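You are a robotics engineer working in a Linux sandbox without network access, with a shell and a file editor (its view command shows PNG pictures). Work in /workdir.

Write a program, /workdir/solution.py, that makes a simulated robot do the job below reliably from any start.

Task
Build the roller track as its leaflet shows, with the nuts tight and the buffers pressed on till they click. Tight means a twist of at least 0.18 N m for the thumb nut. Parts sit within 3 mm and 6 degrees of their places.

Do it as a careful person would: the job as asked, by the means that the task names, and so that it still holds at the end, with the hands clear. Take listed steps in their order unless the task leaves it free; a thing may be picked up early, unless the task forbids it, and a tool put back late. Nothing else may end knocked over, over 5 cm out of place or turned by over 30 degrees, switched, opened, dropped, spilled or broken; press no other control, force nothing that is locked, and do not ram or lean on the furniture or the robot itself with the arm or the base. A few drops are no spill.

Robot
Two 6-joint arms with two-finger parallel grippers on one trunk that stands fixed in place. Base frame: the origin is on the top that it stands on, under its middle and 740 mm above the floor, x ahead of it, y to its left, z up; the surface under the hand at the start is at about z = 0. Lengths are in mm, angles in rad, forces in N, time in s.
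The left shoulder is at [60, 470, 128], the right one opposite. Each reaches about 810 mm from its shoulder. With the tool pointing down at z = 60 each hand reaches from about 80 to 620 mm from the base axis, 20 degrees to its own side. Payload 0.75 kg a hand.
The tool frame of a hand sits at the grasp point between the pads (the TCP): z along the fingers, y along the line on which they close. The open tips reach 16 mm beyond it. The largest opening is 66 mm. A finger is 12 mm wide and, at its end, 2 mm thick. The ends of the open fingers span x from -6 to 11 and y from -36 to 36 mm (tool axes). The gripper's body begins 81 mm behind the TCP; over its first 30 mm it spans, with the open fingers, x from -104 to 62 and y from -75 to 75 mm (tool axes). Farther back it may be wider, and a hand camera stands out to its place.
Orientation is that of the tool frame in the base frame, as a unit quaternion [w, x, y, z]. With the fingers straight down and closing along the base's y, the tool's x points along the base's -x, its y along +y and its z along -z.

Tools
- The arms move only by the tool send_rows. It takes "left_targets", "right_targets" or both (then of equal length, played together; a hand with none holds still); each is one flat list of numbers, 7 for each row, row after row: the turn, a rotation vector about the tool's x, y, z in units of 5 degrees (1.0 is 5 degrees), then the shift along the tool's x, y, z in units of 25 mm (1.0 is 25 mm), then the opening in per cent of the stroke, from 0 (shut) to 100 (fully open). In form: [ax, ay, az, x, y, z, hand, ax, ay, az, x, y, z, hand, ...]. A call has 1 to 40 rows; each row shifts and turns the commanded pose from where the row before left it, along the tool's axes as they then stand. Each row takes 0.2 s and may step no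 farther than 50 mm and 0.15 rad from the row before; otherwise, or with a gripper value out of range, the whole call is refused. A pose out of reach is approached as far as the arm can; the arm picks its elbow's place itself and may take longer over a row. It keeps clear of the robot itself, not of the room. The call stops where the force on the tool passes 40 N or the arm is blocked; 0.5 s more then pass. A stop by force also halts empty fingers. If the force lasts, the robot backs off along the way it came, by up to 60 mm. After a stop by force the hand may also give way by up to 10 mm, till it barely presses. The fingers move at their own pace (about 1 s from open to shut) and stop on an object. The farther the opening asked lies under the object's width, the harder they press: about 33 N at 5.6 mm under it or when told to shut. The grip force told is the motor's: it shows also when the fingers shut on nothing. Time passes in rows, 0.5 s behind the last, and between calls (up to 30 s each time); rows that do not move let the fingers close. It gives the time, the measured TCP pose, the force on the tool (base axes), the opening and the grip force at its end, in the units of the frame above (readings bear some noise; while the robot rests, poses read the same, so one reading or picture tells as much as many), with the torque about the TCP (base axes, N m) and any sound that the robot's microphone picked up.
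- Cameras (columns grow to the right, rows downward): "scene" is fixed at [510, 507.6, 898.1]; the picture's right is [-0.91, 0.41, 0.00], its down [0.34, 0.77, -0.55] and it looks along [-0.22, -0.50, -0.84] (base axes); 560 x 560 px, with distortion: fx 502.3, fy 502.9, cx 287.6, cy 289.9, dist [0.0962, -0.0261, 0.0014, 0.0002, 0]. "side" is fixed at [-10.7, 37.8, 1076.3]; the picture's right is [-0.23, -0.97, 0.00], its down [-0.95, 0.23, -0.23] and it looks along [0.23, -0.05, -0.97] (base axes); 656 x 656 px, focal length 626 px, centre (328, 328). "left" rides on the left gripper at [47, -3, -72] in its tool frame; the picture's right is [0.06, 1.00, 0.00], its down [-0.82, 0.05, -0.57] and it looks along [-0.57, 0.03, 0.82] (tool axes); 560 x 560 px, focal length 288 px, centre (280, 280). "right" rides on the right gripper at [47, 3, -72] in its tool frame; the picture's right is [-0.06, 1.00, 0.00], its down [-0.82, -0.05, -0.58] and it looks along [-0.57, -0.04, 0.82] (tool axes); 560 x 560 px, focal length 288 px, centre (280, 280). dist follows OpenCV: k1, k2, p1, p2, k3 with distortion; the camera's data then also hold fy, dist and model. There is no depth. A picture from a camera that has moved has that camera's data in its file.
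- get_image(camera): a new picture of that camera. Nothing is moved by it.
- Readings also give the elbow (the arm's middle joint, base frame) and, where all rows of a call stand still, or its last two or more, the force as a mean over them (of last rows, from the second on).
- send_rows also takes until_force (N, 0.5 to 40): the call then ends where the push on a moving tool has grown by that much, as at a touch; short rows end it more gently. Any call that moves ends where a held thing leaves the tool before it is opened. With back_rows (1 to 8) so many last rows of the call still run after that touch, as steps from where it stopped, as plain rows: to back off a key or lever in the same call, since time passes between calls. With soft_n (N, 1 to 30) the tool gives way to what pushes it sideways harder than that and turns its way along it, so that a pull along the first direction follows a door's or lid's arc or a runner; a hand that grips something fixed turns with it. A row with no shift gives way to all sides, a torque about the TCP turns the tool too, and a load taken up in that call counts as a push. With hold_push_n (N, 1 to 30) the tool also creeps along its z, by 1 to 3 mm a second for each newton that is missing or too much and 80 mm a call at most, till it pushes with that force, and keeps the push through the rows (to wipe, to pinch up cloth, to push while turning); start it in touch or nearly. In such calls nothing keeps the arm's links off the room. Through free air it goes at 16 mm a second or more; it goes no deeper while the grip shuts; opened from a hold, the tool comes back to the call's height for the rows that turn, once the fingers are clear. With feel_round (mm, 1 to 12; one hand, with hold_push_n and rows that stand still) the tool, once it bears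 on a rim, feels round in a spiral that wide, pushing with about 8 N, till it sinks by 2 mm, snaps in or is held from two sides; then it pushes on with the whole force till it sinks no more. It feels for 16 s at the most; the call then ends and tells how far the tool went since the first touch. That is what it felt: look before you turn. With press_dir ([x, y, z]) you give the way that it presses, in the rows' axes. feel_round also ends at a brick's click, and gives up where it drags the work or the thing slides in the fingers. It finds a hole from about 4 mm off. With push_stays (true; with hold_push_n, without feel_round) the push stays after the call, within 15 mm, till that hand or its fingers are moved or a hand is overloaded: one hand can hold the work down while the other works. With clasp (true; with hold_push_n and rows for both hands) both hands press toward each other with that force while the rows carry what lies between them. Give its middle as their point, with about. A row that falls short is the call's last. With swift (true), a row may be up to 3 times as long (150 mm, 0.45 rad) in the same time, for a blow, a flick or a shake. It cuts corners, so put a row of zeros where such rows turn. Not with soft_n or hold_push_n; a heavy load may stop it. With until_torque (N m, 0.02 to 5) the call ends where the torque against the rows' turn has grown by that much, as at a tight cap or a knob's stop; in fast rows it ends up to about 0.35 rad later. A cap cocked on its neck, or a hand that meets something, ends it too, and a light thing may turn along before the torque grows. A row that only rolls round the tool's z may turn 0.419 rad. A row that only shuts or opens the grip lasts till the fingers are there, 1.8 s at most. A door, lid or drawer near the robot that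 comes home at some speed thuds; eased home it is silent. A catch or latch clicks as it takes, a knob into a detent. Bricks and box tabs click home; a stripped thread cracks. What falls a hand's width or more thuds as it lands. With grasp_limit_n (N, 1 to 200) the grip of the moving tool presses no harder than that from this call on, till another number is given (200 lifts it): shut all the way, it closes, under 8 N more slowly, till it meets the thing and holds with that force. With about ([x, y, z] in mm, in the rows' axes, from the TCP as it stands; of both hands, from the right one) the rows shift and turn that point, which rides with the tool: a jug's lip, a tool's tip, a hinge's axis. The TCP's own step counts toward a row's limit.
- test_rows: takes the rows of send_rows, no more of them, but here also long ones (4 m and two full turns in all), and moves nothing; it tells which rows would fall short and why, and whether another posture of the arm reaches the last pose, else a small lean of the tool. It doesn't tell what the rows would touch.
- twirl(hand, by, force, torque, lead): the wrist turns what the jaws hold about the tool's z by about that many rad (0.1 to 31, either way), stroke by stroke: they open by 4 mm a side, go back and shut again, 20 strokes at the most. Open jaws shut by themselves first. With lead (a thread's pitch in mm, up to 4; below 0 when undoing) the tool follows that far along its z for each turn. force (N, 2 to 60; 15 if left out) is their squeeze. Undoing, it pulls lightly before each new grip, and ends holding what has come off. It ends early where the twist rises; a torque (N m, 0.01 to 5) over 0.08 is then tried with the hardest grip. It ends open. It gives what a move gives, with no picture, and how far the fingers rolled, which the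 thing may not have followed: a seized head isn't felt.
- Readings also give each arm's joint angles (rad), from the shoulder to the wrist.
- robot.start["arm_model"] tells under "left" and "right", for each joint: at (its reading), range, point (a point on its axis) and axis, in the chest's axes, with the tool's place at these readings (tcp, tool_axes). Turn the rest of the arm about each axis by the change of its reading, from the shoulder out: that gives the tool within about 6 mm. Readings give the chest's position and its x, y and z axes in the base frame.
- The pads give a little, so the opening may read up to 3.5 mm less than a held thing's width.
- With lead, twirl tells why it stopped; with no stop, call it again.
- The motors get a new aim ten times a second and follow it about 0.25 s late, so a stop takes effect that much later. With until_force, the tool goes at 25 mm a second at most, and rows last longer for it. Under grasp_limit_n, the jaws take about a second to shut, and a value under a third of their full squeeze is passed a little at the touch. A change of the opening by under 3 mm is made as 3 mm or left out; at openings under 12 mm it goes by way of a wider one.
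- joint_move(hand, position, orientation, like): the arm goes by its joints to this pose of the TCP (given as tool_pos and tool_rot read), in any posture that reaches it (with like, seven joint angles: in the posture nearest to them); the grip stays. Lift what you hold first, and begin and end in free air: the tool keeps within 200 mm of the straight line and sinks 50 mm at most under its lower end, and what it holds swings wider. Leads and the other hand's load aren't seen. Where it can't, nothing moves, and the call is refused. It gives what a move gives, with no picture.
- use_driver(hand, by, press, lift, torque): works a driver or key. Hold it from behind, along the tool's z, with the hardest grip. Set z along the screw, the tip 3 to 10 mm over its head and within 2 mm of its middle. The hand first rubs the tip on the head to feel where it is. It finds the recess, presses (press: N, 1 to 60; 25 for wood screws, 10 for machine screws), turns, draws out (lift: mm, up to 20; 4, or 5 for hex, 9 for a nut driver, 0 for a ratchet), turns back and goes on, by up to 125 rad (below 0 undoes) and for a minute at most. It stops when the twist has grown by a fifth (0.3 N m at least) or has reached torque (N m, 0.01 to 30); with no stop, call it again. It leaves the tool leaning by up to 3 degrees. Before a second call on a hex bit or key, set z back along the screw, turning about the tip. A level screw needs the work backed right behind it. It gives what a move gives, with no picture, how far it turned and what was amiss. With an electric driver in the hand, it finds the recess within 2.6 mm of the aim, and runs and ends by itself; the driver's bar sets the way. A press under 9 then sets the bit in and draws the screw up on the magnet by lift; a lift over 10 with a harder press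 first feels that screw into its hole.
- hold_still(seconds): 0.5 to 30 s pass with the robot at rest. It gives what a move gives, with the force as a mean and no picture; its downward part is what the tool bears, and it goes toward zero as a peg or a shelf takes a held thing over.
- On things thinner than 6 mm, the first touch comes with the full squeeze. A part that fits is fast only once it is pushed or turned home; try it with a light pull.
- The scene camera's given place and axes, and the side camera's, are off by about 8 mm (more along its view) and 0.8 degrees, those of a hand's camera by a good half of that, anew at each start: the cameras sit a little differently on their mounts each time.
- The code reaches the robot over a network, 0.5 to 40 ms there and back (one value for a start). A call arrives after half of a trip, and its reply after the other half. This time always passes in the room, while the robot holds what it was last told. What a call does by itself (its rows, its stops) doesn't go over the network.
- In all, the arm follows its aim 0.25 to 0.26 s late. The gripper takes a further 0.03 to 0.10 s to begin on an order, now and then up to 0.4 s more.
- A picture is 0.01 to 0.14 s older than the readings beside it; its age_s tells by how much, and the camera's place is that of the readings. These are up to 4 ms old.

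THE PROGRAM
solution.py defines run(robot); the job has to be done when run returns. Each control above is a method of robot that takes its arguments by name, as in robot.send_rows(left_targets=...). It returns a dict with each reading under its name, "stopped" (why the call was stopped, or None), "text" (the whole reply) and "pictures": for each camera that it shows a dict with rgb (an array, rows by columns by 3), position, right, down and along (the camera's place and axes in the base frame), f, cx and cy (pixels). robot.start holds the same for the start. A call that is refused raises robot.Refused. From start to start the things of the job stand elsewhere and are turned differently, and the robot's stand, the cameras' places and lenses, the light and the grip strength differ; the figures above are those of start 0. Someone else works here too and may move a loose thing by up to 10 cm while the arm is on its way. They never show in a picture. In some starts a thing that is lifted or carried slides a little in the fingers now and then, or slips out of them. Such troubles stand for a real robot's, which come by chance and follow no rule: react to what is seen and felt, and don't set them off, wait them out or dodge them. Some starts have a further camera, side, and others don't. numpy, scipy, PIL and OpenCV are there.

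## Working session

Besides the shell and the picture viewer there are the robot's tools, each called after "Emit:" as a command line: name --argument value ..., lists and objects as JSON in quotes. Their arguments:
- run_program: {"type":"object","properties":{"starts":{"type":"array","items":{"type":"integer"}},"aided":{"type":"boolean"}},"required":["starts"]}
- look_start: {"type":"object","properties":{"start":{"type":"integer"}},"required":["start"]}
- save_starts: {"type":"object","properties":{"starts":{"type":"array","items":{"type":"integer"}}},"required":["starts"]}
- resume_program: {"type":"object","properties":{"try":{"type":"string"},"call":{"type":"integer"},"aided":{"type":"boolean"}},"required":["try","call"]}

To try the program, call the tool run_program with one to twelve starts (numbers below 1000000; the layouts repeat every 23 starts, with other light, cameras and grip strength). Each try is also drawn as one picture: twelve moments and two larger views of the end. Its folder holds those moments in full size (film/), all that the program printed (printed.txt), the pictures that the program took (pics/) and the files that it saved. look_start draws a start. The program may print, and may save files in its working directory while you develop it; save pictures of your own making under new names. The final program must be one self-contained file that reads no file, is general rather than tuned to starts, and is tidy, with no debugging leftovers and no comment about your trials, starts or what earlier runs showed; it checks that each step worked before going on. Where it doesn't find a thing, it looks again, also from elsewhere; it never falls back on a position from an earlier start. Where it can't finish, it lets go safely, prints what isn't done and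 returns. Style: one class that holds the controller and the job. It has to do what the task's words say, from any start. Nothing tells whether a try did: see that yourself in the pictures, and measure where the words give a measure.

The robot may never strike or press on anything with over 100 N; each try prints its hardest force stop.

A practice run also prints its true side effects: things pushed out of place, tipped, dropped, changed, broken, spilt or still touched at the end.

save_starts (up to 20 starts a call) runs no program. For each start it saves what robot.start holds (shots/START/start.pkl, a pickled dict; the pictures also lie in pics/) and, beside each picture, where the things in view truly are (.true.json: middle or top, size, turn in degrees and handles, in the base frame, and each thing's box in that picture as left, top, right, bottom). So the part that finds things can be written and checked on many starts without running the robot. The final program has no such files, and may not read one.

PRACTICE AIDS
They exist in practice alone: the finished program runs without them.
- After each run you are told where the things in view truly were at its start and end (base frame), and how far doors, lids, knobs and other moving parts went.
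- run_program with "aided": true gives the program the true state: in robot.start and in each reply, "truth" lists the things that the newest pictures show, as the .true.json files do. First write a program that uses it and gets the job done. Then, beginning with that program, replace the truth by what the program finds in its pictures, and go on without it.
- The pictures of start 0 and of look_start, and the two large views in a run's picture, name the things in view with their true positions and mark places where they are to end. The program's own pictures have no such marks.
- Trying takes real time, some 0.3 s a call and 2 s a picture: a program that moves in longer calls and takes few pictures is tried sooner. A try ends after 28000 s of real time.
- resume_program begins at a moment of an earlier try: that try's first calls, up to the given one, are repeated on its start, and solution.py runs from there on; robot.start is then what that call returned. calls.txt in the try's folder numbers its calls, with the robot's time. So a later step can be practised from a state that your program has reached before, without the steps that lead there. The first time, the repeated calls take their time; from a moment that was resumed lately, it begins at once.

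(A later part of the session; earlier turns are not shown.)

Emit:
run_program --starts '[109,104,102,92,94,96,98,99,100,105,106,110]' --aided true

```text
start 109: the program ran to its end; ended at 1764 s after 988 calls; force stops 0; side effects: none; picture: runs/027_start109/film.png
truly, at the start (base frame, mm): track frame middle [269.0, -123.0, 38.0], turned -89.0 degrees; steel roller middle [219.0, 228.0, 22.0], turned -7.0 degrees; steel roller middle [306.0, 217.0, 22.0], turned -7.0 degrees; brake roller middle [175.0, 233.0, 22.0], turned -7.0 degrees; steel roller middle [394.0, 206.0, 22.0], turned -7.0 degrees; steel roller middle [263.0, 222.0, 22.0], turned -7.0 degrees; brake roller middle [350.0, 212.0, 22.0], turned -7.0 degrees; guide rail middle [420.0, -191.0, 9.0], turned -85.0 degrees; guide rail middle [479.0, -148.0, 9.0], turned -92.0 degrees; stop plate middle [355.0, -445.0, 45.0], turned -78.0 degrees; route flag middle [377.0, -550.0, 66.0], turned -78.0 degrees; rubber buffer middle [571.0, -519.0, 11.0], turned -92.0 degrees; thumb nut middle [91.0, -59.0, 9.0], turned 29.0 degrees; thumb nut middle [222.0, -343.0, 9.0], turned -91.0 degrees; rubber buffer middle [254.0, -483.0, 11.0], turned -129.0 degrees; thumb nut middle [260.0, -537.0, 9.0], turned -71.0 degrees
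truly, at the end (base frame, mm): track frame middle [269.0, -123.0, 38.0], turned -89.0 degrees; steel roller middle [268.0, -25.0, 43.0], turned -89.0 degrees; steel roller middle [269.0, -164.0, 43.0], turned -89.0 degrees; brake roller middle [267.0, -72.0, 43.0], turned -89.0 degrees; steel roller middle [267.0, 20.0, 43.0], turned 91.0 degrees; steel roller middle [270.0, -118.0, 43.0], turned -89.0 degrees; brake roller middle [271.0, -209.0, 43.0], turned 91.0 degrees; guide rail middle [190.0, -95.0, 59.0], turned 91.0 degrees; guide rail middle [347.0, -93.0, 59.0], turned 91.0 degrees; stop plate middle [271.0, -277.0, 55.0], turned 1.0 degrees; route flag middle [349.0, -250.0, 110.0], turned 91.0 degrees; rubber buffer middle [302.0, -254.0, 52.0], turned 84.0 degrees; thumb nut middle [190.0, -3.0, 77.0], turned -68.0 degrees; thumb nut middle [192.0, -187.0, 77.0], turned -71.0 degrees; rubber buffer middle [238.0, -255.0, 52.0], turned -22.0 degrees; thumb nut middle [346.0, -2.0, 77.0], turned 180.0 degrees
trying again: the thumb nut isn't where it was

start 104: the program ran to its end; ended at 1605 s after 916 calls; force stops 0; side effects: none; picture: runs/027_start104/film.png
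truly, at the start (base frame, mm): track frame middle [240.0, -26.0, 38.0], turned 87.0 degrees; steel roller middle [293.0, 283.0, 22.0], turned -11.0 degrees; steel roller middle [380.0, 267.0, 22.0], turned -11.0 degrees; brake roller middle [250.0, 291.0, 22.0], turned -11.0 degrees; steel roller middle [466.0, 250.0, 22.0], turned -11.0 degrees; steel roller middle [336.0, 275.0, 22.0], turned -11.0 degrees; brake roller middle [423.0, 259.0, 22.0], turned -11.0 degrees; guide rail middle [378.0, -43.0, 9.0], turned -84.0 degrees; guide rail middle [441.0, -64.0, 9.0], turned -91.0 degrees; stop plate middle [420.0, -302.0, 45.0], turned -93.0 degrees; route flag middle [415.0, -409.0, 66.0], turned -93.0 degrees; rubber buffer middle [96.0, -333.0, 11.0], turned -138.0 degrees; thumb nut middle [315.0, -474.0, 9.0], turned -160.0 degrees; thumb nut middle [332.0, -429.0, 9.0], turned 178.0 degrees; rubber buffer middle [228.0, -320.0, 11.0], turned -35.0 degrees; thumb nut middle [251.0, -425.0, 9.0], turned 137.0 degrees
truly, at the end (base frame, mm): track frame middle [240.0, -26.0, 38.0], turned 86.0 degrees; steel roller middle [234.0, -123.0, 43.0], turned -94.0 degrees; steel roller middle [240.0, -31.0, 43.0], turned -94.0 degrees; brake roller middle [236.0, -77.0, 43.0], turned -94.0 degrees; steel roller middle [242.0, 14.0, 43.0], turned 86.0 degrees; steel roller middle [230.0, -170.0, 43.0], turned -94.0 degrees; brake roller middle [245.0, 60.0, 43.0], turned 86.0 degrees; guide rail middle [317.0, -59.0, 59.0], turned 86.0 degrees; guide rail middle [161.0, -49.0, 59.0], turned 86.0 degrees; stop plate middle [250.0, 128.0, 55.0], turned 176.0 degrees; route flag middle [169.0, 106.0, 110.0], turned 86.0 degrees; rubber buffer middle [216.0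, 107.0, 52.0], turned -79.0 degrees; thumb nut middle [166.0, 42.0, 77.0], turned -65.0 degrees; thumb nut middle [322.0, 32.0, 77.0], turned -35.0 degrees; rubber buffer middle [280.0, 103.0, 52.0], turned -165.0 degrees; thumb nut middle [155.0, -142.0, 77.0], turned -154.0 degrees

start 102: the program ran to its end; ended at 1732 s after 933 calls; force stops 0; side effects: none; picture: runs/027_start102/film.png
truly, at the start (base frame, mm): track frame middle [261.0, 46.0, 38.0], turned -88.0 degrees; steel roller middle [253.0, 347.0, 22.0], turned -6.0 degrees; steel roller middle [340.0, 338.0, 22.0], turned -6.0 degrees; brake roller middle [209.0, 352.0, 22.0], turned -6.0 degrees; steel roller middle [428.0, 330.0, 22.0], turned -6.0 degrees; steel roller middle [296.0, 343.0, 22.0], turned -6.0 degrees; brake roller middle [384.0, 334.0, 22.0], turned -6.0 degrees; guide rail middle [393.0, 82.0, 9.0], turned -89.0 degrees; guide rail middle [480.0, 11.0, 9.0], turned -83.0 degrees; stop plate middle [446.0, -215.0, 45.0], turned -74.0 degrees; route flag middle [475.0, -318.0, 66.0], turned -74.0 degrees; rubber buffer middle [460.0, -381.0, 11.0], turned 12.0 degrees; thumb nut middle [523.0, -416.0, 9.0], turned 14.0 degrees; thumb nut middle [81.0, 15.0, 9.0], turned -106.0 degrees; rubber buffer middle [163.0, -244.0, 11.0], turned 69.0 degrees; thumb nut middle [284.0, -272.0, 9.0], turned 122.0 degrees
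truly, at the end (base frame, mm): track frame middle [261.0, 46.0, 38.0], turned -88.0 degrees; steel roller middle [262.0, 51.0, 43.0], turned 92.0 degrees; steel roller middle [259.0, 143.0, 43.0], turned 92.0 degrees; brake roller middle [260.0, 98.0, 43.0], turned 92.0 degrees; steel roller middle [256.0, 190.0, 43.0], turned 92.0 degrees; steel roller middle [262.0, 6.0, 43.0], turned -88.0 degrees; brake roller middle [263.0, -40.0, 43.0], turned -88.0 degrees; guide rail middle [182.0, 72.0, 59.0], turned 92.0 degrees; guide rail middle [337.0, 77.0, 59.0], turned -88.0 degrees; stop plate middle [265.0, -108.0, 55.0], turned 2.0 degrees; route flag middle [344.0, -79.0, 110.0], turned -88.0 degrees; rubber buffer middle [297.0, -84.0, 52.0], turned 160.0 degrees; thumb nut middle [335.0, 169.0, 77.0], turned -93.0 degrees; thumb nut middle [185.0, -20.0, 77.0], turned -41.0 degrees; rubber buffer middle [233.0, -86.0, 52.0], turned -59.0 degrees; thumb nut middle [179.0, 164.0, 77.0], turned 121.0 degrees
trying again: the thumb nut or the frame has shifted

start 92: the program ran to its end; ended at 1642 s after 924 calls; force stops 1, the hardest at 48 N; side effects: none; picture: runs/027_start92/film.png
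truly, at the start (base frame, mm): track frame middle [289.0, -20.0, 38.0], turned -94.0 degrees; steel roller middle [232.0, 296.0, 22.0], turned 13.0 degrees; steel roller middle [318.0, 317.0, 22.0], turned 13.0 degrees; brake roller middle [189.0, 286.0, 22.0], turned 13.0 degrees; steel roller middle [403.0, 337.0, 22.0], turned 13.0 degrees; steel roller middle [275.0, 306.0, 22.0], turned 13.0 degrees; brake roller middle [361.0, 327.0, 22.0], turned 13.0 degrees; guide rail middle [424.0, -5.0, 9.0], turned -93.0 degrees; guide rail middle [470.0, -32.0, 9.0], turned -90.0 degrees; stop plate middle [440.0, -286.0, 45.0], turned -77.0 degrees; route flag middle [463.0, -391.0, 66.0], turned -77.0 degrees; rubber buffer middle [137.0, 22.0, 11.0], turned -73.0 degrees; thumb nut middle [213.0, -312.0, 9.0], turned 111.0 degrees; thumb nut middle [352.0, -386.0, 9.0], turned 120.0 degrees; rubber buffer middle [49.0, -158.0, 11.0], turned 78.0 degrees; thumb nut middle [334.0, -317.0, 9.0], turned 163.0 degrees
truly, at the end (base frame, mm): track frame middle [289.0, -20.0, 38.0], turned -94.0 degrees; steel roller middle [285.0, -61.0, 43.0], turned -94.0 degrees; steel roller middle [296.0, 77.0, 43.0], turned -94.0 degrees; brake roller middle [283.0, -106.0, 43.0], turned 86.0 degrees; steel roller middle [299.0, 123.0, 43.0], turned 86.0 degrees; steel roller middle [288.0, -15.0, 43.0], turned -94.0 degrees; brake roller middle [291.0, 31.0, 43.0], turned -94.0 degrees; guide rail middle [369.0, 3.0, 59.0], turned -94.0 degrees; guide rail middle [214.0, 14.0, 59.0], turned -94.0 degrees; stop plate middle [279.0, -174.0, 55.0], turned 176.0 degrees; route flag middle [359.0, -153.0, 110.0], turned -94.0 degrees; rubber buffer middle [312.0, -153.0,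 52.0], turned -176.0 degrees; thumb nut middle [207.0, -78.0, 77.0], turned 162.0 degrees; thumb nut middle [375.0, 95.0, 77.0], turned -165.0 degrees; rubber buffer middle [248.0, -149.0, 52.0], turned -165.0 degrees; thumb nut middle [362.0, -89.0, 77.0], turned -152.0 degrees
trying again: the right arm was stopped: stopped in row 5 (right hand): the force on the tool passed its limit at 48 N (the readings are from after the stop); the commanded pose is now the measured one

start 94: the simulator could not run this start; take another

start 96: the simulator could not run this start; take another

start 98: the simulator could not run this start; take another

start 99: the simulator could not run this start; take another

start 100: the program ran to its end; ended at 1611 s after 871 calls; force stops 0; side effects: none; picture: runs/027_start100/film.png
truly, at the start (base frame, mm): track frame middle [280.0, -93.0, 38.0], turned -90.0 degrees; steel roller middle [235.0, 238.0, 22.0], turned 27.0 degrees; steel roller middle [313.0, 278.0, 22.0], turned 27.0 degrees; brake roller middle [195.0, 218.0, 22.0], turned 27.0 degrees; steel roller middle [391.0, 318.0, 22.0], turned 27.0 degrees; steel roller middle [274.0, 258.0, 22.0], turned 27.0 degrees; brake roller middle [352.0, 298.0, 22.0], turned 27.0 degrees; guide rail middle [410.0, -27.0, 9.0], turned -91.0 degrees; guide rail middle [461.0, -65.0, 9.0], turned -92.0 degrees; stop plate middle [412.0, -426.0, 45.0], turned -99.0 degrees; route flag middle [395.0, -532.0, 66.0], turned -99.0 degrees; rubber buffer middle [188.0, -377.0, 11.0], turned -147.0 degrees; thumb nut middle [97.0, -67.0, 9.0], turned 53.0 degrees; thumb nut middle [157.0, -76.0, 9.0], turned 26.0 degrees; rubber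 buffer middle [320.0, -339.0, 11.0], turned -127.0 degrees; thumb nut middle [109.0, -135.0, 9.0], turned 117.0 degrees
truly, at the end (base frame, mm): track frame middle [280.0, -93.0, 38.0], turned -90.0 degrees; steel roller middle [281.0, -133.0, 43.0], turned -90.0 degrees; steel roller middle [279.0, 5.0, 43.0], turned -90.0 degrees; brake roller middle [279.0, -179.0, 43.0], turned 90.0 degrees; steel roller middle [280.0, 51.0, 43.0], turned -90.0 degrees; steel roller middle [279.0, -88.0, 43.0], turned -90.0 degrees; brake roller middle [281.0, -42.0, 43.0], turned -90.0 degrees; guide rail middle [202.0, -64.0, 59.0], turned 90.0 degrees; guide rail middle [359.0, -64.0, 59.0], turned -90.0 degrees; stop plate middle [281.0, -248.0, 55.0], turned -180.0 degrees; route flag middle [359.0, -220.0, 110.0], turned -89.0 degrees; rubber buffer middle [312.0, -225.0, 52.0], turned -107.0 degrees; thumb nut middle [202.0, 27.0, 77.0], turned 134.0 degrees; thumb nut middle [202.0, -157.0, 77.0], turned -74.0 degrees; rubber buffer middle [248.0, -225.0, 52.0], turned -60.0 degrees; thumb nut middle [358.0, 28.0, 77.0], turned -175.0 degrees
trying again: the rail isn't where it was

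start 105: the simulator could not run this start; take another

start 106: the simulator could not run this start; take another

start 110: the simulator could not run this start; take another
```

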